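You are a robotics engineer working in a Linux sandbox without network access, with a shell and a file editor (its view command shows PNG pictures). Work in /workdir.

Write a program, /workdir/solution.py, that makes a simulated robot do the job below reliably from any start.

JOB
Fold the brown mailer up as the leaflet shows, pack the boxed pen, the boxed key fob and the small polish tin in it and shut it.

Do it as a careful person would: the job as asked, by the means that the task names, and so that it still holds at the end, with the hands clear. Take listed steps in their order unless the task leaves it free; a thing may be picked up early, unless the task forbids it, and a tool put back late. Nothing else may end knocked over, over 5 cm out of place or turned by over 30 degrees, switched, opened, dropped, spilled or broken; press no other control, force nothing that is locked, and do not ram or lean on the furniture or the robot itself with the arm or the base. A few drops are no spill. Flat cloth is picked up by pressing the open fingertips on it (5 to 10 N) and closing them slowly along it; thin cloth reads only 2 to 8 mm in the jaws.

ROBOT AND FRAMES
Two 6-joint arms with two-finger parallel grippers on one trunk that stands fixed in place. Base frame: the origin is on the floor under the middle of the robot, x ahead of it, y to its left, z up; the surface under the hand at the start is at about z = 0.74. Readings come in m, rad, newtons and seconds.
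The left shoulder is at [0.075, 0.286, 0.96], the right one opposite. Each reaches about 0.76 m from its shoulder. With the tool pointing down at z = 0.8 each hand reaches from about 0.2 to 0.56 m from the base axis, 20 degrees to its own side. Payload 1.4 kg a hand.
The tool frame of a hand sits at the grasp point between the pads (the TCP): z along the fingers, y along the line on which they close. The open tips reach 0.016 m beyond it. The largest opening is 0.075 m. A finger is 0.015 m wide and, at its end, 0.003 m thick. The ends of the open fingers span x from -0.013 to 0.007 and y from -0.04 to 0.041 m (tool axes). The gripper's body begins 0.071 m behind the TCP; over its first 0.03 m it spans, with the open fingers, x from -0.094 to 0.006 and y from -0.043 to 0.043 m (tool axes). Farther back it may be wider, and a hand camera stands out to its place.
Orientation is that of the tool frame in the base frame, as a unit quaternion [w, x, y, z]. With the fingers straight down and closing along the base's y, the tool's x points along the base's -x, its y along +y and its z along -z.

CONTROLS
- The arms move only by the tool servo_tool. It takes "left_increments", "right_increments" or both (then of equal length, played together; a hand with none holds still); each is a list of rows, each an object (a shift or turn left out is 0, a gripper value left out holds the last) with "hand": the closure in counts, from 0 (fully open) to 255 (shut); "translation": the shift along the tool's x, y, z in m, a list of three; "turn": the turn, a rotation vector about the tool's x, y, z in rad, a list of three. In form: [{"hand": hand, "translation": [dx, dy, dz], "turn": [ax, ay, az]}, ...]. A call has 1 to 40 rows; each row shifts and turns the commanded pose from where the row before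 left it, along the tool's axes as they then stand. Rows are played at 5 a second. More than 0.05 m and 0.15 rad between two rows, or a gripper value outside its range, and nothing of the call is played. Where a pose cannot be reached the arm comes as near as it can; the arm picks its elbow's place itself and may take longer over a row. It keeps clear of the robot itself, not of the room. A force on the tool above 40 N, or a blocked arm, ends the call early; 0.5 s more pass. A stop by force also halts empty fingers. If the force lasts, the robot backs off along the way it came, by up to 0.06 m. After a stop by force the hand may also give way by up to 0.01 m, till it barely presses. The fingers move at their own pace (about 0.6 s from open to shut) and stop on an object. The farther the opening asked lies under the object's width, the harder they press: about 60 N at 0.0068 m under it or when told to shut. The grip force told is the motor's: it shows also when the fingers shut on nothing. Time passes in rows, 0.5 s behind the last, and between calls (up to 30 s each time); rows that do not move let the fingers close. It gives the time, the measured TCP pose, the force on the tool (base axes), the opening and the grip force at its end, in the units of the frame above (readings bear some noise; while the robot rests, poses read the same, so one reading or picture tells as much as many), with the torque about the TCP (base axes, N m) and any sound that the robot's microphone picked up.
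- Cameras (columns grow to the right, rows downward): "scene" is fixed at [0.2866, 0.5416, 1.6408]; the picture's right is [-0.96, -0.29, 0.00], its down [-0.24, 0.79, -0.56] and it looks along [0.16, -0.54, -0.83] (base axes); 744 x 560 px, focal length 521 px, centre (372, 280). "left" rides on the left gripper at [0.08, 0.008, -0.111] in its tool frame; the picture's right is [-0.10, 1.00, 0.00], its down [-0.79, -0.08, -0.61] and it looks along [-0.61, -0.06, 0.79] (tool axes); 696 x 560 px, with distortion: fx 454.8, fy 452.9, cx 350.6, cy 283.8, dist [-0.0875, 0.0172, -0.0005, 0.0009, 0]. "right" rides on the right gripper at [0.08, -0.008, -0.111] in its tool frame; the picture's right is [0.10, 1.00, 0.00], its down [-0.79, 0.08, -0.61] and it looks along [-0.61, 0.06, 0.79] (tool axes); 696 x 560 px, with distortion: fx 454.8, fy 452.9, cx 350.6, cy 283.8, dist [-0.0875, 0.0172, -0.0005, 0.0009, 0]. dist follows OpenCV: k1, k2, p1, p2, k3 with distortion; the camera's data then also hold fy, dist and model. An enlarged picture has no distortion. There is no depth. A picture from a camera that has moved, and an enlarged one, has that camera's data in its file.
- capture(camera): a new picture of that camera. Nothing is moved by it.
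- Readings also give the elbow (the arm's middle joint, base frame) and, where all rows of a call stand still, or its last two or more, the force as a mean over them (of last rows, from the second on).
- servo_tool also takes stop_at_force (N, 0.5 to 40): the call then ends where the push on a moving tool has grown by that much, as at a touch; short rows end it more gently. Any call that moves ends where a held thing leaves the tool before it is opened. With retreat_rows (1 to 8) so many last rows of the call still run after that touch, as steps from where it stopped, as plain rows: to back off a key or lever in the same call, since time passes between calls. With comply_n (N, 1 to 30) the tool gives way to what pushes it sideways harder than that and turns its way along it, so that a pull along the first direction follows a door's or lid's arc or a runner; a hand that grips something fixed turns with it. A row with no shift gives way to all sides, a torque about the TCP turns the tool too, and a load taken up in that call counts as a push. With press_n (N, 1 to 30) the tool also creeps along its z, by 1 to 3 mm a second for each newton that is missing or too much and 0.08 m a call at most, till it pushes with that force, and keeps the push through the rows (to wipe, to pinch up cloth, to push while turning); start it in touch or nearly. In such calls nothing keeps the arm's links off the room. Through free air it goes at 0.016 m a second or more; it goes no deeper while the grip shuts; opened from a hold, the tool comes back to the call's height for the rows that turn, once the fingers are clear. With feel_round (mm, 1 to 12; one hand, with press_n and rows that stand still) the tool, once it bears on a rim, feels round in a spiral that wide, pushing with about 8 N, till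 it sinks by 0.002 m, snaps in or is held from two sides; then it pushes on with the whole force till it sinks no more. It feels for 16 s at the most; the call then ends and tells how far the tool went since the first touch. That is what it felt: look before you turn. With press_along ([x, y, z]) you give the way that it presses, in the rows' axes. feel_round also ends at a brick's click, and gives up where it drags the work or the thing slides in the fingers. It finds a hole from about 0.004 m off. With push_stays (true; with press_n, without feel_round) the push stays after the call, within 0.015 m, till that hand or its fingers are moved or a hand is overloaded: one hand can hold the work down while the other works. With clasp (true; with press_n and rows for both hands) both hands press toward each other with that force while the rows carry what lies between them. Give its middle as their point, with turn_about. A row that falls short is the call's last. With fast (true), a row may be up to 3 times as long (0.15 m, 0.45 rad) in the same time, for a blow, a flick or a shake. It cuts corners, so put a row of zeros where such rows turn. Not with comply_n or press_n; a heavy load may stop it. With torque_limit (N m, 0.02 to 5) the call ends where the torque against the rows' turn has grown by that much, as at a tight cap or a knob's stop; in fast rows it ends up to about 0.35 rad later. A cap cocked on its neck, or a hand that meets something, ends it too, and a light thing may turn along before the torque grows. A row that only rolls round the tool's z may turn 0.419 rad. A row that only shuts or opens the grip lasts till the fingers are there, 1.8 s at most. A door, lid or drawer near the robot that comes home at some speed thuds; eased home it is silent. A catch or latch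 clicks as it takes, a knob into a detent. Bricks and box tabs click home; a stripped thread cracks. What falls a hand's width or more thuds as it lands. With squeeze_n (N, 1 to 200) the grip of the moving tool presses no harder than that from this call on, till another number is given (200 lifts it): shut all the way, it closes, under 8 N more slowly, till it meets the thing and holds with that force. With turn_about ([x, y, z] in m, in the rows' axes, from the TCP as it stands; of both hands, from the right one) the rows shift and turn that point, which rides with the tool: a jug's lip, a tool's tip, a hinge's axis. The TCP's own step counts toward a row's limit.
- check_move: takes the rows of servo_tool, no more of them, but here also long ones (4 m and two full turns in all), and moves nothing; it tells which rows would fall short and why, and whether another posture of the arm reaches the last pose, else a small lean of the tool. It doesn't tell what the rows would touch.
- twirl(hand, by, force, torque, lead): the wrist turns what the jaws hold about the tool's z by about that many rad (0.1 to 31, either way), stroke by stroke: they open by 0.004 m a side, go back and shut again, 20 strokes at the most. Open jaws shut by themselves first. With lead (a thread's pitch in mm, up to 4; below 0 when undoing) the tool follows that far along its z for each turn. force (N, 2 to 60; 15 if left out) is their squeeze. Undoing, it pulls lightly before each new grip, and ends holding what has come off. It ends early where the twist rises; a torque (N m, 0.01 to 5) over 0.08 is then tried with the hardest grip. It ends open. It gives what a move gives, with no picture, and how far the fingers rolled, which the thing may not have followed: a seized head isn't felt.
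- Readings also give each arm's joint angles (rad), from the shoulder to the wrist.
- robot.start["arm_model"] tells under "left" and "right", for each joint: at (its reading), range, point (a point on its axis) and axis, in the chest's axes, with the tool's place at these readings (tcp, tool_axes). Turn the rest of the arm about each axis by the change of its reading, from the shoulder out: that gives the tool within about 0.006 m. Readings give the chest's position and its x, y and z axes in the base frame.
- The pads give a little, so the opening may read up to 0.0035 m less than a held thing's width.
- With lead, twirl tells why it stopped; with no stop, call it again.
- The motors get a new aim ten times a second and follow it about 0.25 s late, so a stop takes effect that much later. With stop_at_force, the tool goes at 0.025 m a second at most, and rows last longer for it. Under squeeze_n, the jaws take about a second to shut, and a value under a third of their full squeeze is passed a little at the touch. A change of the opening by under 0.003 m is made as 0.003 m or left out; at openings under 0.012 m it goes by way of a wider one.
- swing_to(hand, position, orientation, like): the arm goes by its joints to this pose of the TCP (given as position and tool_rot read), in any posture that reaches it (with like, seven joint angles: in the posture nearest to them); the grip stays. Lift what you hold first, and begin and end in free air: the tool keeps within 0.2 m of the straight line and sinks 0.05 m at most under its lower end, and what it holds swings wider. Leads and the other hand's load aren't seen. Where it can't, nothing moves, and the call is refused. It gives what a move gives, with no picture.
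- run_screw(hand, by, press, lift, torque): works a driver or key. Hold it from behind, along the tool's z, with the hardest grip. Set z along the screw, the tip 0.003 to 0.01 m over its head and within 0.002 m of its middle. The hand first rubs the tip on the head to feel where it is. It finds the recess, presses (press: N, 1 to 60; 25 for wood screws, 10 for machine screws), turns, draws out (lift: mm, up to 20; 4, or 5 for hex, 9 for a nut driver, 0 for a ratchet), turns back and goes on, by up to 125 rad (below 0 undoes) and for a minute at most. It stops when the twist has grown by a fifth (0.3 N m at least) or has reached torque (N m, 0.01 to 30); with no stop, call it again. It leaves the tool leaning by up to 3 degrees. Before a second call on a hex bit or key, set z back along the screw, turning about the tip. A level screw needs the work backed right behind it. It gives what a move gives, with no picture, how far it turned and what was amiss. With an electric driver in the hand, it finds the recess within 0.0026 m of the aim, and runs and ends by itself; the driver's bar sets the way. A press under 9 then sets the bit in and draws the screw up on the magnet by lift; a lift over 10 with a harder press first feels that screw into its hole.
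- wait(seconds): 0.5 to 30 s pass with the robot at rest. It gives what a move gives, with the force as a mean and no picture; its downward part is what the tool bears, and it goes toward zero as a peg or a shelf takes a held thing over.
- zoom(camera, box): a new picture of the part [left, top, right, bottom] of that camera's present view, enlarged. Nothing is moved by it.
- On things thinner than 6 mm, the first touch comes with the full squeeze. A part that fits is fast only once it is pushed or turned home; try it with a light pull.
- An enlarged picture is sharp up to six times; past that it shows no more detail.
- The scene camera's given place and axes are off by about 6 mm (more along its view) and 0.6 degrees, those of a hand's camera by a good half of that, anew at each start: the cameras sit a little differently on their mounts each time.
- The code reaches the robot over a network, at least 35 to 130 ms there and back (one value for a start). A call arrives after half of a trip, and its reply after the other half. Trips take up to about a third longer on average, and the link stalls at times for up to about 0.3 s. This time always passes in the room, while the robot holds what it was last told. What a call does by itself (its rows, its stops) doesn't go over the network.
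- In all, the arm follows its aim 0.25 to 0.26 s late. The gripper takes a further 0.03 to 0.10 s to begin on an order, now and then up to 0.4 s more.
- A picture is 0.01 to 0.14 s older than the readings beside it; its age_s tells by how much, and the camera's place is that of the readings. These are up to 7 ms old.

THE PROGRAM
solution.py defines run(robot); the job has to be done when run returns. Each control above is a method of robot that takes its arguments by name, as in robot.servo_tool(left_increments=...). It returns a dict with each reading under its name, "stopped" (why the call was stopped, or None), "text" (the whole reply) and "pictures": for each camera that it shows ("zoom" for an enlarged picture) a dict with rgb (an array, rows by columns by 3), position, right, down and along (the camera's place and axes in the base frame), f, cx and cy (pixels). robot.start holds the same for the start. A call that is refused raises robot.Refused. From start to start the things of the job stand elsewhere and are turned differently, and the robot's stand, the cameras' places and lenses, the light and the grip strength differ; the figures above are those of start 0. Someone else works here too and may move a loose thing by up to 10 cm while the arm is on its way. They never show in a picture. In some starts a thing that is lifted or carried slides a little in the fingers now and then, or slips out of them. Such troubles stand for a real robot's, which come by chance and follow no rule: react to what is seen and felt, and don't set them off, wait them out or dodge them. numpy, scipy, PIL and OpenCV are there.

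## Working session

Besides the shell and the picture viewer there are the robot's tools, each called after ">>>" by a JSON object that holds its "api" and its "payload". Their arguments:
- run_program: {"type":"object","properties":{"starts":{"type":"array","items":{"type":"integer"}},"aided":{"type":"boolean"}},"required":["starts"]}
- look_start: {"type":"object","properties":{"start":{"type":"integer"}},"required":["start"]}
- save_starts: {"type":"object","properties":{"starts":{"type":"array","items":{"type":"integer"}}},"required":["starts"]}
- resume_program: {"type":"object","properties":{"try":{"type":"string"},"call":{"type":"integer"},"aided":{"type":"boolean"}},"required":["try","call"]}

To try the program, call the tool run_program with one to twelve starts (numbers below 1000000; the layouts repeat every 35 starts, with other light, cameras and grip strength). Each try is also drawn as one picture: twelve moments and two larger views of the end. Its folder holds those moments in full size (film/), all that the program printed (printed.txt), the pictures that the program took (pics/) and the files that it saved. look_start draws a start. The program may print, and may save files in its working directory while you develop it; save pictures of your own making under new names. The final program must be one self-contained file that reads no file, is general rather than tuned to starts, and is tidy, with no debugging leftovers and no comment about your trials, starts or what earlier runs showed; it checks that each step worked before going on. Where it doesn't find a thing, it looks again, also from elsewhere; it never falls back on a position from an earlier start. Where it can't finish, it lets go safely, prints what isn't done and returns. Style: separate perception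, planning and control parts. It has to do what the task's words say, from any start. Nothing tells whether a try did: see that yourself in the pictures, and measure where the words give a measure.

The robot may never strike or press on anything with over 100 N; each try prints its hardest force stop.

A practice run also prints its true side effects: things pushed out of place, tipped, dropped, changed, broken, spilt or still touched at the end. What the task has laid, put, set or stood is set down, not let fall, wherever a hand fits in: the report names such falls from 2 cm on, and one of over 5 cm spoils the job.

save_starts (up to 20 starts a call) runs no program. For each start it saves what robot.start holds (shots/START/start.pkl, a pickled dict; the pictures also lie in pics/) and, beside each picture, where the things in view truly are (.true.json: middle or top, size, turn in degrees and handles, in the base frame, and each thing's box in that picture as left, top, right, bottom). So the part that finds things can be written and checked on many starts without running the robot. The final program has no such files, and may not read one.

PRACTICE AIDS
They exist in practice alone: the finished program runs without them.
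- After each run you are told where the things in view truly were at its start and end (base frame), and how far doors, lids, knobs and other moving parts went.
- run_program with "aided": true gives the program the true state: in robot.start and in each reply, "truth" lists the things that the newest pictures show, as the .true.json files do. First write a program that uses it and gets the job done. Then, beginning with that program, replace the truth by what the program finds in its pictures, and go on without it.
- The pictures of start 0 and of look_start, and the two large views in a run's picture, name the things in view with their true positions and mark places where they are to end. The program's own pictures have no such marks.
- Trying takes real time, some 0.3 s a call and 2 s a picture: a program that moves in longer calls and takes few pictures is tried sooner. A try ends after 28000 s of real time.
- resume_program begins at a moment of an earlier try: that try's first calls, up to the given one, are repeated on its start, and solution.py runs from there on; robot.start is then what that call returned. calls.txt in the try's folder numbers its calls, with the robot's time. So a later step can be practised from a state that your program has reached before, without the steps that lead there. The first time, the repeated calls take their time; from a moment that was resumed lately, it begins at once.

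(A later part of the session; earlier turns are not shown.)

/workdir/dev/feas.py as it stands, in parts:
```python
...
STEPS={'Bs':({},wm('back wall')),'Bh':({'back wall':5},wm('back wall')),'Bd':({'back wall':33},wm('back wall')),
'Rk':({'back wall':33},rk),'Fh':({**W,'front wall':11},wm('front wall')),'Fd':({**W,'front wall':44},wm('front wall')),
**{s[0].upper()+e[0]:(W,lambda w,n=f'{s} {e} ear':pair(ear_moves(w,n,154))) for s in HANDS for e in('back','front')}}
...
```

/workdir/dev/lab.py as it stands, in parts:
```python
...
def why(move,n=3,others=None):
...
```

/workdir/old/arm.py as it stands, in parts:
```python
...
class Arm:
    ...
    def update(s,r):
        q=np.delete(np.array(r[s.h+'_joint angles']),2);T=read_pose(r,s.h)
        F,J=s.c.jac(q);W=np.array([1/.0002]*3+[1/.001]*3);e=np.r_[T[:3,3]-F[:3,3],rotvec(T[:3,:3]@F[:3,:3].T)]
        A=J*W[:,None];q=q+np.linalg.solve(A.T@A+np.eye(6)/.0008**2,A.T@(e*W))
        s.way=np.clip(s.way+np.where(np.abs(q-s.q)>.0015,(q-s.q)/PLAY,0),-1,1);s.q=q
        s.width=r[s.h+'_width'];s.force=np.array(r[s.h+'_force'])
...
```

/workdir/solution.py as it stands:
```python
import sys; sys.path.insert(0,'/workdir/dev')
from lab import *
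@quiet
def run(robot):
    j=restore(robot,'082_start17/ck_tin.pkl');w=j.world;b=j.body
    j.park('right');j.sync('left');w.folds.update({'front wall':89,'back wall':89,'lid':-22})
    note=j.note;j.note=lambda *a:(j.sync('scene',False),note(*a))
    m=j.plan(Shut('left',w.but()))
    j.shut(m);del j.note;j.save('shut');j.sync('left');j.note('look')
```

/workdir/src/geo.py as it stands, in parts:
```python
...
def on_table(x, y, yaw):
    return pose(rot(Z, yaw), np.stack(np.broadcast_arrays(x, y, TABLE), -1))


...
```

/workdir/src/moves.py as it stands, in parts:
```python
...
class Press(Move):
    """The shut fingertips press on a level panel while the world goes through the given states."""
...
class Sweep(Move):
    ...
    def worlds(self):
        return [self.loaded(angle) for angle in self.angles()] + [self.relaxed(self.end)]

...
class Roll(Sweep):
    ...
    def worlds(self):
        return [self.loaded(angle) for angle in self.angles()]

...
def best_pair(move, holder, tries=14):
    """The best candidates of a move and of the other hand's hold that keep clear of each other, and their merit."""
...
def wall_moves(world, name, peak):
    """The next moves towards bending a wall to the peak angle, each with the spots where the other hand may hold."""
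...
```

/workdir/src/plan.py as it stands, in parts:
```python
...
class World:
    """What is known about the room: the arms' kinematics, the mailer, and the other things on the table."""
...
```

View /tmp/m.png

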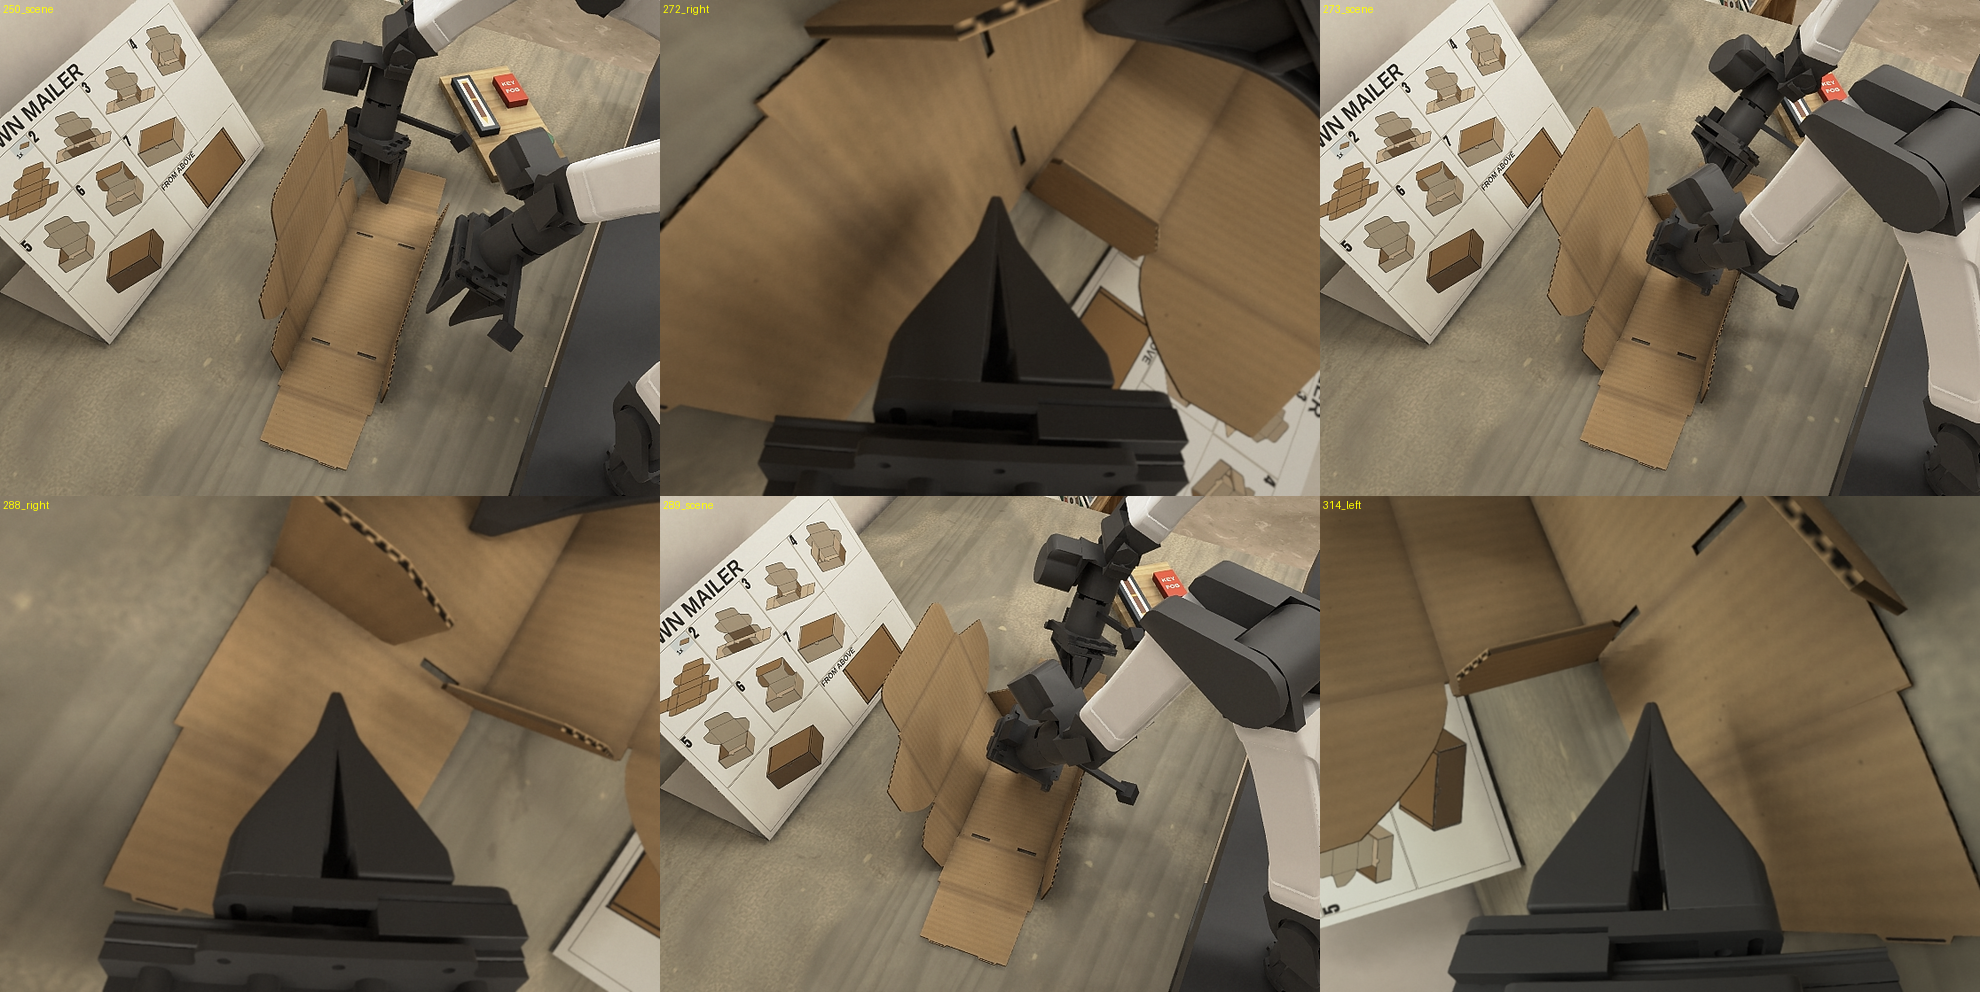

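```bash
sleep 420; cat /tmp/feas1.txt | awk 'NR==1{print;next}{printf "%s%s",$0,(NR%2==0?"  | ":"\n")}'
```

```text
               Bs Bh Rs Rh Rr Ls Lh Lr Rw Lw Fl Pp Pf Sh
0.33 0.14 -45    .  .  .  .  . 13  .  .  .  .  .  4  7  7  | 0.37 0.14 -45    .  .  .  .  . 12  .  6  1  .  .  4  8  7
0.41 0.14 -45    .  .  .  .  . 10  .  8  3  .  .  4  6  7  | 0.45 0.14 -45    .  . 10  .  .  .  .  8  3  .  .  4  5  5
0.33 0.14 -30    .  .  .  .  . 12  .  .  1  .  0  4  8  6  | 0.37 0.14 -30    .  .  9  .  . 12  .  8  3  .  .  4  8  7
0.41 0.14 -30    .  . 12  .  . 12  .  8  3  .  .  4  6  4  | 0.45 0.14 -30    .  . 12  3  8 11  .  8  4  .  .  4  6  .
0.33 0.14 -15    .  1  8  .  . 12  .  .  3  .  2  4  8  8  | 0.37 0.14 -15    .  .  9  2  . 12  .  8  4  .  3  4  8  8
0.41 0.14 -15    .  . 11  5  9 12  .  9  5  .  4  4  7  5  | 0.45 0.14 -15    .  . 11  4  9 12  .  9  5  .  .  4  6  .
0.33 0.14   0   11  7 10  .  . 11  2  .  .  .  3  4  8  8  | 0.37 0.14   0    7  3 11  4  7 12  .  .  4  3  5  4  8  8
0.41 0.14   0    .  . 12  4  9 12  .  8  6  4  6  4  8  7  | 0.45 0.14   0    .  . 11  5  9 11  .  8  5  2  5  4  6  5
0.33 0.14  15   12  6 12  .  .  .  .  .  .  3  5  4  8  8  | 0.37 0.14  15   10  6 12  .  8  .  2  .  .  7  6  4  8  8
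0.41 0.14  15    6  6 11  2  9 11  4  8  2  7  6  4  8  7  | 0.45 0.14  15    .  . 11  3  9 12  4  9  2  7  5  4  6  7
0.33 0.14  30   13  6 12  .  5  .  .  .  .  5  6  4  8  8  | 0.37 0.14  30   13  6 12  .  7  .  .  .  .  5  6  4  8  8
0.41 0.14  30   11  7 12  4  8  .  .  .  .  4  6  4  8  8  | 0.45 0.14  30    .  6  8  4  8 11  .  9  .  3  5  4  7  7
0.33 0.14  45   13  6 11  .  .  .  .  .  .  .  6  4  8  8  | 0.37 0.14  45   13  6 11  .  8  .  .  .  .  .  6  4  8  8
0.41 0.14  45   13  7  .  .  8  .  .  .  .  2  6  4  7  8  | 0.45 0.14  45   12  7  .  .  8  9  .  7  .  3  6  4  6  7
0.33 0.14  60   13  4  .  .  .  .  .  .  .  .  6  4  8  8  | 0.37 0.14  60   13  7  .  .  8  .  .  .  .  .  6  4  8  8
0.41 0.14  60   13  7  .  .  3  .  .  .  .  .  6  4  7  8  | 0.45 0.14  60   13  7  .  .  .  .  .  2  .  .  6  4  7  8
0.33 0.20 -45    .  .  .  .  . 12  .  .  .  .  .  4  7  8  | 0.37 0.20 -45    .  .  .  .  . 11  .  .  3  .  .  4  4  8
0.41 0.20 -45    .  .  .  .  .  8  .  5  3  .  .  4  4  7  | 0.45 0.20 -45    .  .  .  .  .  .  .  .  3  .  .  3  3  7
0.33 0.20 -30    .  .  .  .  . 13  .  .  3  .  .  4  7  7  | 0.37 0.20 -30    .  .  8  .  . 12  .  8  3  .  .  4  5  8
0.41 0.20 -30    .  .  9  .  . 12  .  7  3  .  .  4  5  8  | 0.45 0.20 -30    .  .  8  .  3  9  .  6  5  .  .  4  2  5
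0.33 0.20 -15    .  . 10  .  . 12  .  .  3  .  .  4  6  7  | 0.37 0.20 -15    .  . 10  4  . 12  .  8  5  .  2  4  7  8
0.41 0.20 -15    .  . 11  4  9 12  .  7  5  .  3  4  6  7  | 0.45 0.20 -15    .  .  9  3  8 11  .  7  6  .  .  5  4  .
0.33 0.20   0   11  6 10  .  . 11  2  .  .  .  3  4  8  8  | 0.37 0.20   0    .  . 11  4  8 12  .  .  5  1  5  4  6  7
0.41 0.20   0    .  . 11  5  9 11  .  8  7  0  6  4  6  7  | 0.45 0.20   0    .  .  7  4  9 10  .  6  7  .  4  4  6  5
0.33 0.20  15   12  7 11  .  .  .  .  .  .  3  5  4  7  8  | 0.37 0.20  15   10  6 11  3  8  7  2  .  .  5  6  4  6  8
0.41 0.20  15    5  3 10  4  9 10  4  7  4  5  6  4  6  8  | 0.45 0.20  15    .  .  .  4  9  9  .  6  4  5  6  5  6  7
0.33 0.20  30   13  6 11  .  5  .  .  .  .  7  6  4  7  8  | 0.37 0.20  30   12  6 10  4  7  .  .  .  .  7  6  4  6  8
0.41 0.20  30    9  6  .  4  8  .  .  .  .  7  6  4  6  8  | 0.45 0.20  30    .  6  .  4  8  9  .  8  .  5  6  5  5  7
0.33 0.20  45   13  6 11  .  6  .  .  .  .  .  6  4  7  8  | 0.37 0.20  45   13  6  .  5  8  .  .  .  .  4  6  4  7  8
0.41 0.20  45   12  7  .  .  8  .  .  .  .  1  6  5  6  8  | 0.45 0.20  45   11  6  .  .  5  6  .  6  .  3  6  2  2  7
0.33 0.20  60   13  4  .  .  6  .  .  .  .  .  6  4  7  8  | 0.37 0.20  60   13  7  .  .  5  .  .  .  .  .  6  4  6  8
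0.41 0.20  60   13  7  .  .  .  .  .  .  .  .  6  5  4  8  | 0.45 0.20  60   13  7  .  .  .  .  .  .  .  1  6  2  3  8
0.33 0.26 -45    .  .  .  .  .  9  .  .  .  .  .  3  .  8  | 0.37 0.26 -45    .  .  .  .  .  9  .  .  3  .  .  2  2  8
0.41 0.26 -45    .  .  .  .  .  8  .  .  4  .  .  .  .  8  | 0.45 0.26 -45    .  .  .  .  .  .  .  .  5  .  .  .  .  7
0.33 0.26 -30    .  .  .  .  .  9  .  .  3  .  .  4  2  8  | 0.37 0.26 -30    .  .  .  .  .  9  .  .  5  .  .  3  3  8
0.41 0.26 -30    .  .  .  .  .  9  .  .  5  .  .  3  3  7  | 0.45 0.26 -30    .  .  .  .  .  .  .  .  5  .  .  2  .  7
0.33 0.26 -15    .  .  7  .  . 11  .  .  4  .  .  4  5  8  | 0.37 0.26 -15    .  .  8  .  . 10  .  4  5  .  .  4  2  7
0.41 0.26 -15    .  .  8  .  3  9  .  4  6  .  .  5  2  7  | 0.45 0.26 -15    .  .  .  .  .  4  .  .  7  .  .  3  2  4
0.33 0.26   0    8  4  8  .  .  9  2  .  .  .  .  4  6  8  | 0.37 0.26   0    .  .  7  2  8 10  .  .  5  .  3  5  4  7
0.41 0.26   0    .  .  .  .  9  9  .  5  7  .  5  4  4  7  | 0.45 0.26   0    .  .  .  .  6  6  .  4  7  .  2  3  3  2
0.33 0.26  15   12  7  9  1  .  .  .  .  .  2  5  4  6  8  | 0.37 0.26  15    9  5  .  3  8  7  .  .  .  2  6  5  6  8
0.41 0.26  15    .  .  .  .  9  7  .  4  4  2  6  5  3  7  | 0.45 0.26  15    .  .  .  .  8  6  .  .  .  2  6  3  .  7
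0.33 0.26  30   13  7  5  2  5  .  .  .  .  5  6  4  6  8  | 0.37 0.26  30   11  7  .  4  7  .  .  .  .  6  6  5  5  8
0.41 0.26  30    9  6  .  .  8  3  .  .  .  7  6  3  2  8  | 0.45 0.26  30    .  2  .  .  6  .  .  .  .  6  6  .  .  7
0.33 0.26  45   13  6  .  3  5  .  .  .  .  .  6  5  6  8  | 0.37 0.26  45   13  6  .  4  8  .  .  .  .  5  6  3  3  8
0.41 0.26  45   12  6  .  .  7  .  .  .  .  5  6  .  .  8  | 0.45 0.26  45    8  6  .  .  .  .  .  .  .  5  6  .  .  8
0.33 0.26  60   13  4  .  .  5  .  .  .  .  .  6  4  2  8  | 0.37 0.26  60   13  6  .  .  .  .  .  .  .  .  6  .  .  8
0.41 0.26  60   12  7  .  .  .  .  .  .  .  .  6  .  .  8  | 0.45 0.26  60   12  7  .  .  .  .  .  .  .  3  5  .  .  8
0.33 0.32 -45    6  .  .  .  .  6  .  .  .  .  .  .  .  8  | 0.37 0.32 -45    .  .  .  .  .  .  .  .  5  .  .  .  .  8
0.41 0.32 -45    .  .  .  .  .  .  .  .  5  .  .  .  .  8  | 0.45 0.32 -45    .  .  .  .  .  .  .  .  5  .  .  .  .  8
0.33 0.32 -30    .  .  .  .  .  6  .  .  5  .  .  .  .  8  | 0.37 0.32 -30    .  .  .  .  .  .  .  .  5  .  .  .  .  8
0.41 0.32 -30    .  .  .  .  .  .  .  .  5  .  .  .  .  8  | 0.45 0.32 -30    .  .  .  .  .  .  .  .  7  .  .  .  .  7
0.33 0.32 -15    .  .  .  .  .  8  .  .  4  .  .  2  2  8  | 0.37 0.32 -15    .  .  .  .  .  .  .  .  7  .  .  .  .  8
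0.41 0.32 -15    .  .  .  .  .  .  .  .  7  .  .  .  .  7  | 0.45 0.32 -15    .  .  .  .  .  .  .  .  7  .  .  .  .  6
0.33 0.32   0    .  .  .  .  .  5  .  .  .  .  .  3  2  8  | 0.37 0.32   0    .  .  .  .  .  4  .  .  5  .  .  3  .  7
0.41 0.32   0    .  .  .  .  .  .  .  .  7  .  2  .  .  7  | 0.45 0.32   0    .  .  .  .  .  .  .  .  6  .  .  .  .  2
0.33 0.32  15    8  5  .  .  4  .  .  .  .  0  4  3  2  8  | 0.37 0.32  15    .  .  .  .  5  5  .  .  .  .  6  2  .  7
0.41 0.32  15    .  .  .  .  .  .  .  .  3  .  6  .  .  8  | 0.45 0.32  15    .  .  .  .  .  .  .  .  .  .  3  .  .  5
0.33 0.32  30   10  7  .  .  5  .  .  .  .  3  6  3  2  8  | 0.37 0.32  30   10  6  .  .  5  .  .  .  .  4  6  .  .  8
0.41 0.32  30    5  3  .  .  .  .  .  .  .  4  6  .  .  8  | 0.45 0.32  30    .  .  .  .  .  .  .  .  .  3  5  .  .  7
0.33 0.32  45   11  6  .  .  6  .  .  .  .  .  6  .  .  8  | 0.37 0.32  45   11  6  .  .  .  .  .  .  .  3  6  .  .  8
0.41 0.32  45    9  6  .  .  .  .  .  .  .  5  5  .  .  8  | 0.45 0.32  45    5  4  .  .  .  .  .  .  .  4  4  .  .  7
0.33 0.32  60   11  5  .  .  .  .  .  .  .  .  6  .  .  8  | 0.37 0.32  60   11  6  .  .  .  .  .  .  .  .  5  .  .  8
0.41 0.32  60   11  6  .  .  .  .  .  .  .  1  4  .  .  8  | 0.45 0.32  60    8  4  .  .  .  .  .  .  .  .  .  .  .  8
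time [0.4 0.7 0.3 0.7 0.6 0.4 0.9 0.5 0.1 0.1 0.1 0.1 1.2 0.1]  | 
```

```bash
cd /workdir; cat > /tmp/t.py <<'E'
import sys;sys.path.insert(0,'/workdir/dev')
from feas import *
def dbg(k,n,x,y,a,peak=110):
    w=World();w.place=on_table(x,y,a*DEG);w.folds.update(STEPS[k][0]);print('==',k,x,y,a)
    for m,sp in wall_moves(w,n,peak):
        why(m,1);why(Press(OTHER[m.hand],m.worlds(),sp),1);print(best_pair(m,Press(OTHER[m.hand],m.worlds(),sp))[2])
dbg('Lh','left outer wall',.41,.2,0);dbg('Lh','left outer wall',.41,.26,0);dbg('Lh','left outer wall',.41,.26,0,70)
dbg('Rs','right outer wall',.41,.26,0);dbg('Rh','right outer wall',.41,.26,0);dbg('Rh','right outer wall',.41,.26,0,70)
E
python3 /tmp/t.py
```

```text
== Lh 0.41 0.2 0
cands 1134 reachable 353 ok 181
  merit 0.86 margin 0.43 z [ 1.3 -5.1 -8.5] x [-9.9 -0.  -1.5] 0.0181 st0 left inner wall depth -0.023
cands 16320 reachable 2571 ok 53
  merit 0.82 margin 0.32 z [ 1.3  1.8 -9.8] x [-9.6  2.8 -0.7] 0.0162 st1 floor depth -0.011
-inf
== Lh 0.41 0.26 0
cands 1134 reachable 333 ok 181
  merit 0.86 margin 0.30 z [ 1.3 -5.1 -8.5] x [-9.9 -0.  -1.5] 0.0181 st0 left inner wall depth -0.023
cands 16320 reachable 1591 ok 6
  merit 0.59 margin 0.13 z [ 1.   2.3 -9.7] x [-2.9 -9.2 -2.5] 0.0127 st1 front wall depth -0.079
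-inf
== Lh 0.41 0.26 0
cands 1134 reachable 335 ok 200
  merit 0.86 margin 0.32 z [ 1.3 -5.1 -8.5] x [-9.9 -0.  -1.5] 0.0181 st0 left inner wall depth -0.023
cands 16320 reachable 1591 ok 6
  merit 0.59 margin 0.13 z [ 1.   2.3 -9.7] x [-2.9 -9.2 -2.5] 0.0127 st1 front wall depth -0.079
0.6334318761629611
== Rs 0.41 0.26 0
cands 504 reachable 0 ok 0
  merit -0.25 margin -0.05 z [ 2.7  1.4 -9.5] x [ 9.6 -1.3  2.5] 0.0119 st1 right inner wall depth -0.011
cands 16320 reachable 6756 ok 344
  merit 0.90 margin 0.35 z [ 0.5  3.6 -9.3] x [-2.  -9.1 -3.6] 0.0205 st1 floor depth -0.011
-inf
== Rh 0.41 0.26 0
cands 1134 reachable 0 ok 0
  merit -0.03 margin -0.01 z [ 5.4  3.9 -7.5] x [ 8.4 -3.2  4.3] 0.0072 st0 right inner wall depth -0.023
cands 16320 reachable 6756 ok 139
  merit 0.90 margin 0.58 z [ 0.4 -3.3 -9.4] x [-1.9  9.2 -3.3] 0.0205 st1 floor depth -0.011
-inf
== Rh 0.41 0.26 0
cands 1134 reachable 18 ok 18
  merit 0.78 margin 0.32 z [ 4.6  4.7 -7.5] x [-8.8  1.7 -4.3] 0.0145 st0 right inner wall depth -0.023
cands 16320 reachable 6756 ok 276
  merit 0.90 margin 0.58 z [ 0.4 -3.3 -9.4] x [-1.9  9.2 -3.3] 0.0205 st1 floor depth -0.011
0.7826215556457906
```

```bash
cd /workdir; head -4 runs/074_start17/solution.py | tail -1; grep -v -E 'settled|  in ' runs/074_start17/log.txt | sed -E 's/ F\[[^]]*\] k[0-9.]+//' | cut -c1-190 | awk '!/stage/ || NR>22' | head -60; head -3 runs/074_start17/calls.txt | cut -c1-200;  cat /tmp/feas2.txt | awk 'NR==1{print;next}{printf "%s%s",$0,(NR%3!=1?"  | ":"\n")}'
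```

```text
def run(robot):
Press right  0 z [ 1.8  5.8 -7.9] x [-9.6 -0.8 -2.8] spot [-30.  30.   3.] f0.00 1.31
Hook left left outer wall 30 z [-0.  -2.4 -9.7] x [-10.   0.   0.] spot [-30. 249.   0.] f0.90 
  off 375 658s [-0.8  2.6  0.6] (0.429 0.151 0.741 y6 t0) FW=77 BW=69 L=9 LFE=89 LBE=81 RFE=87 RBE=80 ROW=45 RWT=18
Hook left left outer wall 30 z [-0.  -2.4 -9.7] x [-10.   0.   0.] spot [-30. 249.   0.] f0.90 
  off 388 673s [-0.2  3.3  1.2] (0.429 0.151 0.741 y6 t0) FW=77 BW=69 L=9 LFE=89 LBE=81 LOW=4 RFE=87 RBE=80 ROW=45 RWT~18
Hook left left outer wall 109 z [ 4.6 -4.7 -7.5] x [-8.8 -1.7 -4.3] spot [-30. 249.   0.] f0.15 
  off 405 697s [ 2.4  3.4 -0.2] (0.430 0.151 0.741 y6 t0) FW=77 BW=69 L=9 LFE=89 LBE=81 LOW=45 RFE=87 RBE=80 ROW=45 RWT~18
CK sides 407
Press left  0 z [ 4.2 -0.4 -9.1] x [-8.4 -4.  -3.7] spot [10. 30.  3.] f0.00 0.83
Roll right right outer wall 228 z [ 7.1 -0.  -7.1] x [-7.1  0.  -7.1] spot [  25. -228.    0.] f0.00 
  stage 426 735s [3.1 1.6 7.2] (0.430 0.152 0.741 y6 t0) FW=77 BW=69 L~9 LFE=89 LBE=81 LOW=45 RFE=103 RBE=105 ROW=93 RWT=52 RIW=30
  stage 427 737s [3.8 4.5 8.3] (0.430 0.152 0.741 y6 t0) FW=77 BW=69 L~8 LFE=89 LBE=81 LOW=45 RFE=102 RBE=100 ROW=93 RWT=36 RIW=74
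  stage 428 738s [ 6.6 13.8 17.3] (0.430 0.152 0.741 y6 t0) FW=77 BW=69 L~9 LFE=89 LBE=81 LOW=45 RFE=99 RBE=97 ROW=92 RWT=27 RIW=92
  pinch 0.0478 432 745s [11.8 17.8 22.2] (0.430 0.152 0.741 y6 t0) FW=77 BW=69 L~9 LFE=89 LBE=81 LOW=45 RFE=89 RBE=89 ROW=90 RWT=18 RIW=108
Tug left back wall 92 z [ 8.2  0.  -5.7] x [-5.7 -0.  -8.2] spot [107.  134.    1.5] f0.00 
  grasp 0.0023 439 758s [-2.6  2.   0.9] (0.431 0.158 0.742 y6 t0) FW~77 BW=72 L~8 LFE=89 LBE=90 LOW=44 RFE=89 RBE=89 ROW=90 RWT=20 RIW=109
  drawn 441 762s [ 9.2  2.2 10.5] (0.427 0.158 0.741 y8 t0) FW~78 BW=72 L~9 LFE=89 LBE=89 LOW=44 RFE=89 RBE=89 ROW=90 RWT=22 RIW=110
  pinch 0.0372 443 766s [13.7 20.5 22.6] (0.427 0.158 0.741 y8 t0) FW~78 BW=73 L~8 LFE=89 LBE=89 LOW=44 RFE=89 RBE=89 ROW=90 RWT=24 RIW=110
  off 448 772s [0.7 4.5 2.7] (0.428 0.159 0.742 y8 t0) FW~77 BW~76 L~7 LFE=89 LBE=81 LOW=44 RFE=90 RBE=89 ROW=90 RWT=27 RIW=112
Tug left back wall 92 z [ 8.2  0.  -5.7] x [-5.7  0.  -8.2] spot [107.  134.    1.5] f0.00 
  grasp 0.0023 453 782s [-2.7  2.5 -0.2] (0.428 0.163 0.742 y8 t0) FW~79 BW~78 L~7 LFE=89 LBE=90 LOW=44 RFE=89 RBE=89 ROW=90 RWT=35 RIW=114
  drawn 455 786s [6.4 1.1 7.1] (0.427 0.163 0.741 y9 t0) FW~79 BW~80 L~5 LFE=89 LBE=90 LOW=44 RFE=90 RBE=90 ROW=90 RWT=39 RIW=114
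  pinch 0.0195 457 788s [14.2 16.9 21.2] (0.427 0.163 0.741 y9 t0) FW~79 BW~81 L~7 LFE=89 LBE=90 LOW=44 RFE=90 RBE=90 ROW=90 RWT=42 RIW=116
  off 462 793s [-0.4  2.9  4.1] (0.429 0.165 0.742 y7 t0) FW~82 BW~82 L~7 LFE=89 LBE=81 LOW=44 RFE=90 RBE=90 ROW=90 RWT=49 RIW=123
Tug left front wall 92 z [ 2.6  0.  -9.7] x [-9.7  0.  -2.6] spot [-107.   134.     1.5] f0.00 
  grasp 0.0026 467 803s [-1.2  2.  -2.4] (0.431 0.169 0.745 y5 t2) FW=82 BW~81 L~10 LFE=87 LBE=81 LOW=44 RFE=90 RBE=90 ROW=90 RWT=58 RIW=121
  drawn 469 806s [-5.3  2.8 -3.9] (0.434 0.166 0.741 y4 t0) FW=82 BW~83 L~7 LFE=87 LBE=81 LOW=44 RFE=90 RBE=90 ROW=90 RWT=58 RIW=121
  pinch 0.0088 471 809s [13.5 11.8 20. ] (0.434 0.166 0.741 y4 t0) FW=82 BW~83 L~7 LFE=87 LBE=81 LOW=44 RFE=90 RBE=90 ROW=90 RWT=58 RIW=121
  off 476 813s [-1.2  2.5  1.5] (0.433 0.166 0.743 y4 t1) FW~83 BW=82 L~8 LFE=86 LBE=81 LOW=44 RFE=90 RBE=90 ROW=90 RWT=60 RIW=120
CK pinched 476
  press 24 0.0090 479 818s [13.7 10.3 13.3] (0.433 0.164 0.744 y5 t1) FW~83 BW=82 L~9 LFE=86 LBE=81 LOW=43 RFE=90 RBE=90 ROW=90 RWT=63 RIW=117
  loose 480 820s [14.  11.3 13.2] (0.433 0.164 0.745 y5 t2) FW~83 BW=83 L~9 LFE=86 LBE=81 LOW=42 RFE=90 RBE=90 ROW=90 RWT=65 RIW=110
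  again 0.0085 483 824s [2.7 3.9 2.3] (0.424 0.158 0.742 y5 t0) FW~83 BW=82 L~9 LFE=86 LBE=80 LOW=41 RFE=90 RBE=90 ROW=90 RWT=62 RIW=118
  press 30 0.0085 486 828s [2.9 5.  6.2] (0.424 0.157 0.742 y5 t0) FW~82 BW=82 L~10 LFE=86 LBE=80 LOW=41 RFE=90 RBE=90 ROW=90 RWT=62 RIW=118
  loose 487 834s [4.2 6.3 5.2] (0.424 0.157 0.742 y6 t1) FW~83 BW=83 L~9 LFE=86 LBE=80 LOW=41 RFE=90 RBE=90 ROW=90 RWT=72 RIW=103
  again 0.0085 490 839s [1.  4.5 1.8] (0.421 0.158 0.742 y5 t0) FW~84 BW=83 L~8 LFE=86 LBE=80 LOW=40 RFE=90 RBE=90 ROW=90 RWT=68 RIW=112
  press 35 0.0085 493 844s [2.3 5.3 6.3] (0.421 0.158 0.742 y5 t0) FW~84 BW=83 L~8 LFE=86 LBE=80 LOW=40 RFE=90 RBE=90 ROW=90 RWT=68 RIW=112
   SOUND 494 heard: click, click | click, click
  loose 494 845s [2.7 6.3 5.4] (0.421 0.158 0.745 y5 t2) FW~84 BW=84 L~9 LFE=86 LBE=80 LOW=40 RFE=90 RBE=90 ROW=90 RWT=80 RIW=99
CK one 498
NO MOVE
CK fail 498
  File "solution.py", line 9, in run
    m2=j.plan(Roll('left',w.but()));j.m2=m2;j.roll(m2);j.save('pinched2');j.lock(m2)
  File "/workdir/src/job.py", line 223, in plan
    self.tell(move)
    ~~~~~~~~~^^^^^^
  File "/workdir/dev/lab.py", line 68, in tell
    if m is None: print('NO MOVE');raise Trouble('no move')
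                                   ^^^^^^^^^^^^^^^^^^^^^^^^
geo.Trouble: no move

real 405
1 5.9 s servo_tool
2 8.3 s servo_tool
3 8.4 s zoom
               Bd Rk Fh Fd Lb Lf Rb Rf
0.39 0.14 -30    0  9  6  5  .  6  4  1  | 0.43 0.14 -30    .  9  5  6  .  5  2  4  | 0.47 0.14 -30    .  9  6  6  .  5  2  5
0.39 0.14 -15    3  9  6  5  2  5  5  4  | 0.43 0.14 -15    0  9  6  6  .  5  4  5  | 0.47 0.14 -15    .  9  6  6  .  5  4  4
0.39 0.14   0    4  9  4  6  4  5  4  5  | 0.43 0.14   0    4  9  5  6  3  5  4  5  | 
```

```bash
cd /workdir; ls; wc -l src/*.py dev/*.py solution.py; cat /tmp/feas2.txt | head -80; nproc
```

```text
dev
last.sh
old
pics
runs
shots
solution.py
src
start0
    80 src/box.py
   210 src/ctl.py
   224 src/geo.py
   392 src/job.py
   773 src/moves.py
   196 src/plan.py
     3 src/see.py
    18 dev/dry.py
     4 dev/ed.py
    36 dev/feas.py
    66 dev/kin.py
   106 dev/lab.py
    27 dev/layouts.py
    61 dev/model.py
     9 dev/mont.py
    10 dev/top.py
   121 dev/vis.py
     9 solution.py
  2345 total
               Bd Rk Fh Fd Lb Lf Rb Rf
0.39 0.14 -30    0  9  6  5  .  6  4  1
0.43 0.14 -30    .  9  5  6  .  5  2  4
0.47 0.14 -30    .  9  6  6  .  5  2  5
0.39 0.14 -15    3  9  6  5  2  5  5  4
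0.43 0.14 -15    0  9  6  6  .  5  4  5
0.47 0.14 -15    .  9  6  6  .  5  4  4
0.39 0.14   0    4  9  4  6  4  5  4  5
0.43 0.14   0    4  9  5  6  3  5  4  5
0.47 0.14   0    0  9  6  6  1  6  3  5
0.39 0.14  15    3  9  5  5  5  5  4  5
2
```

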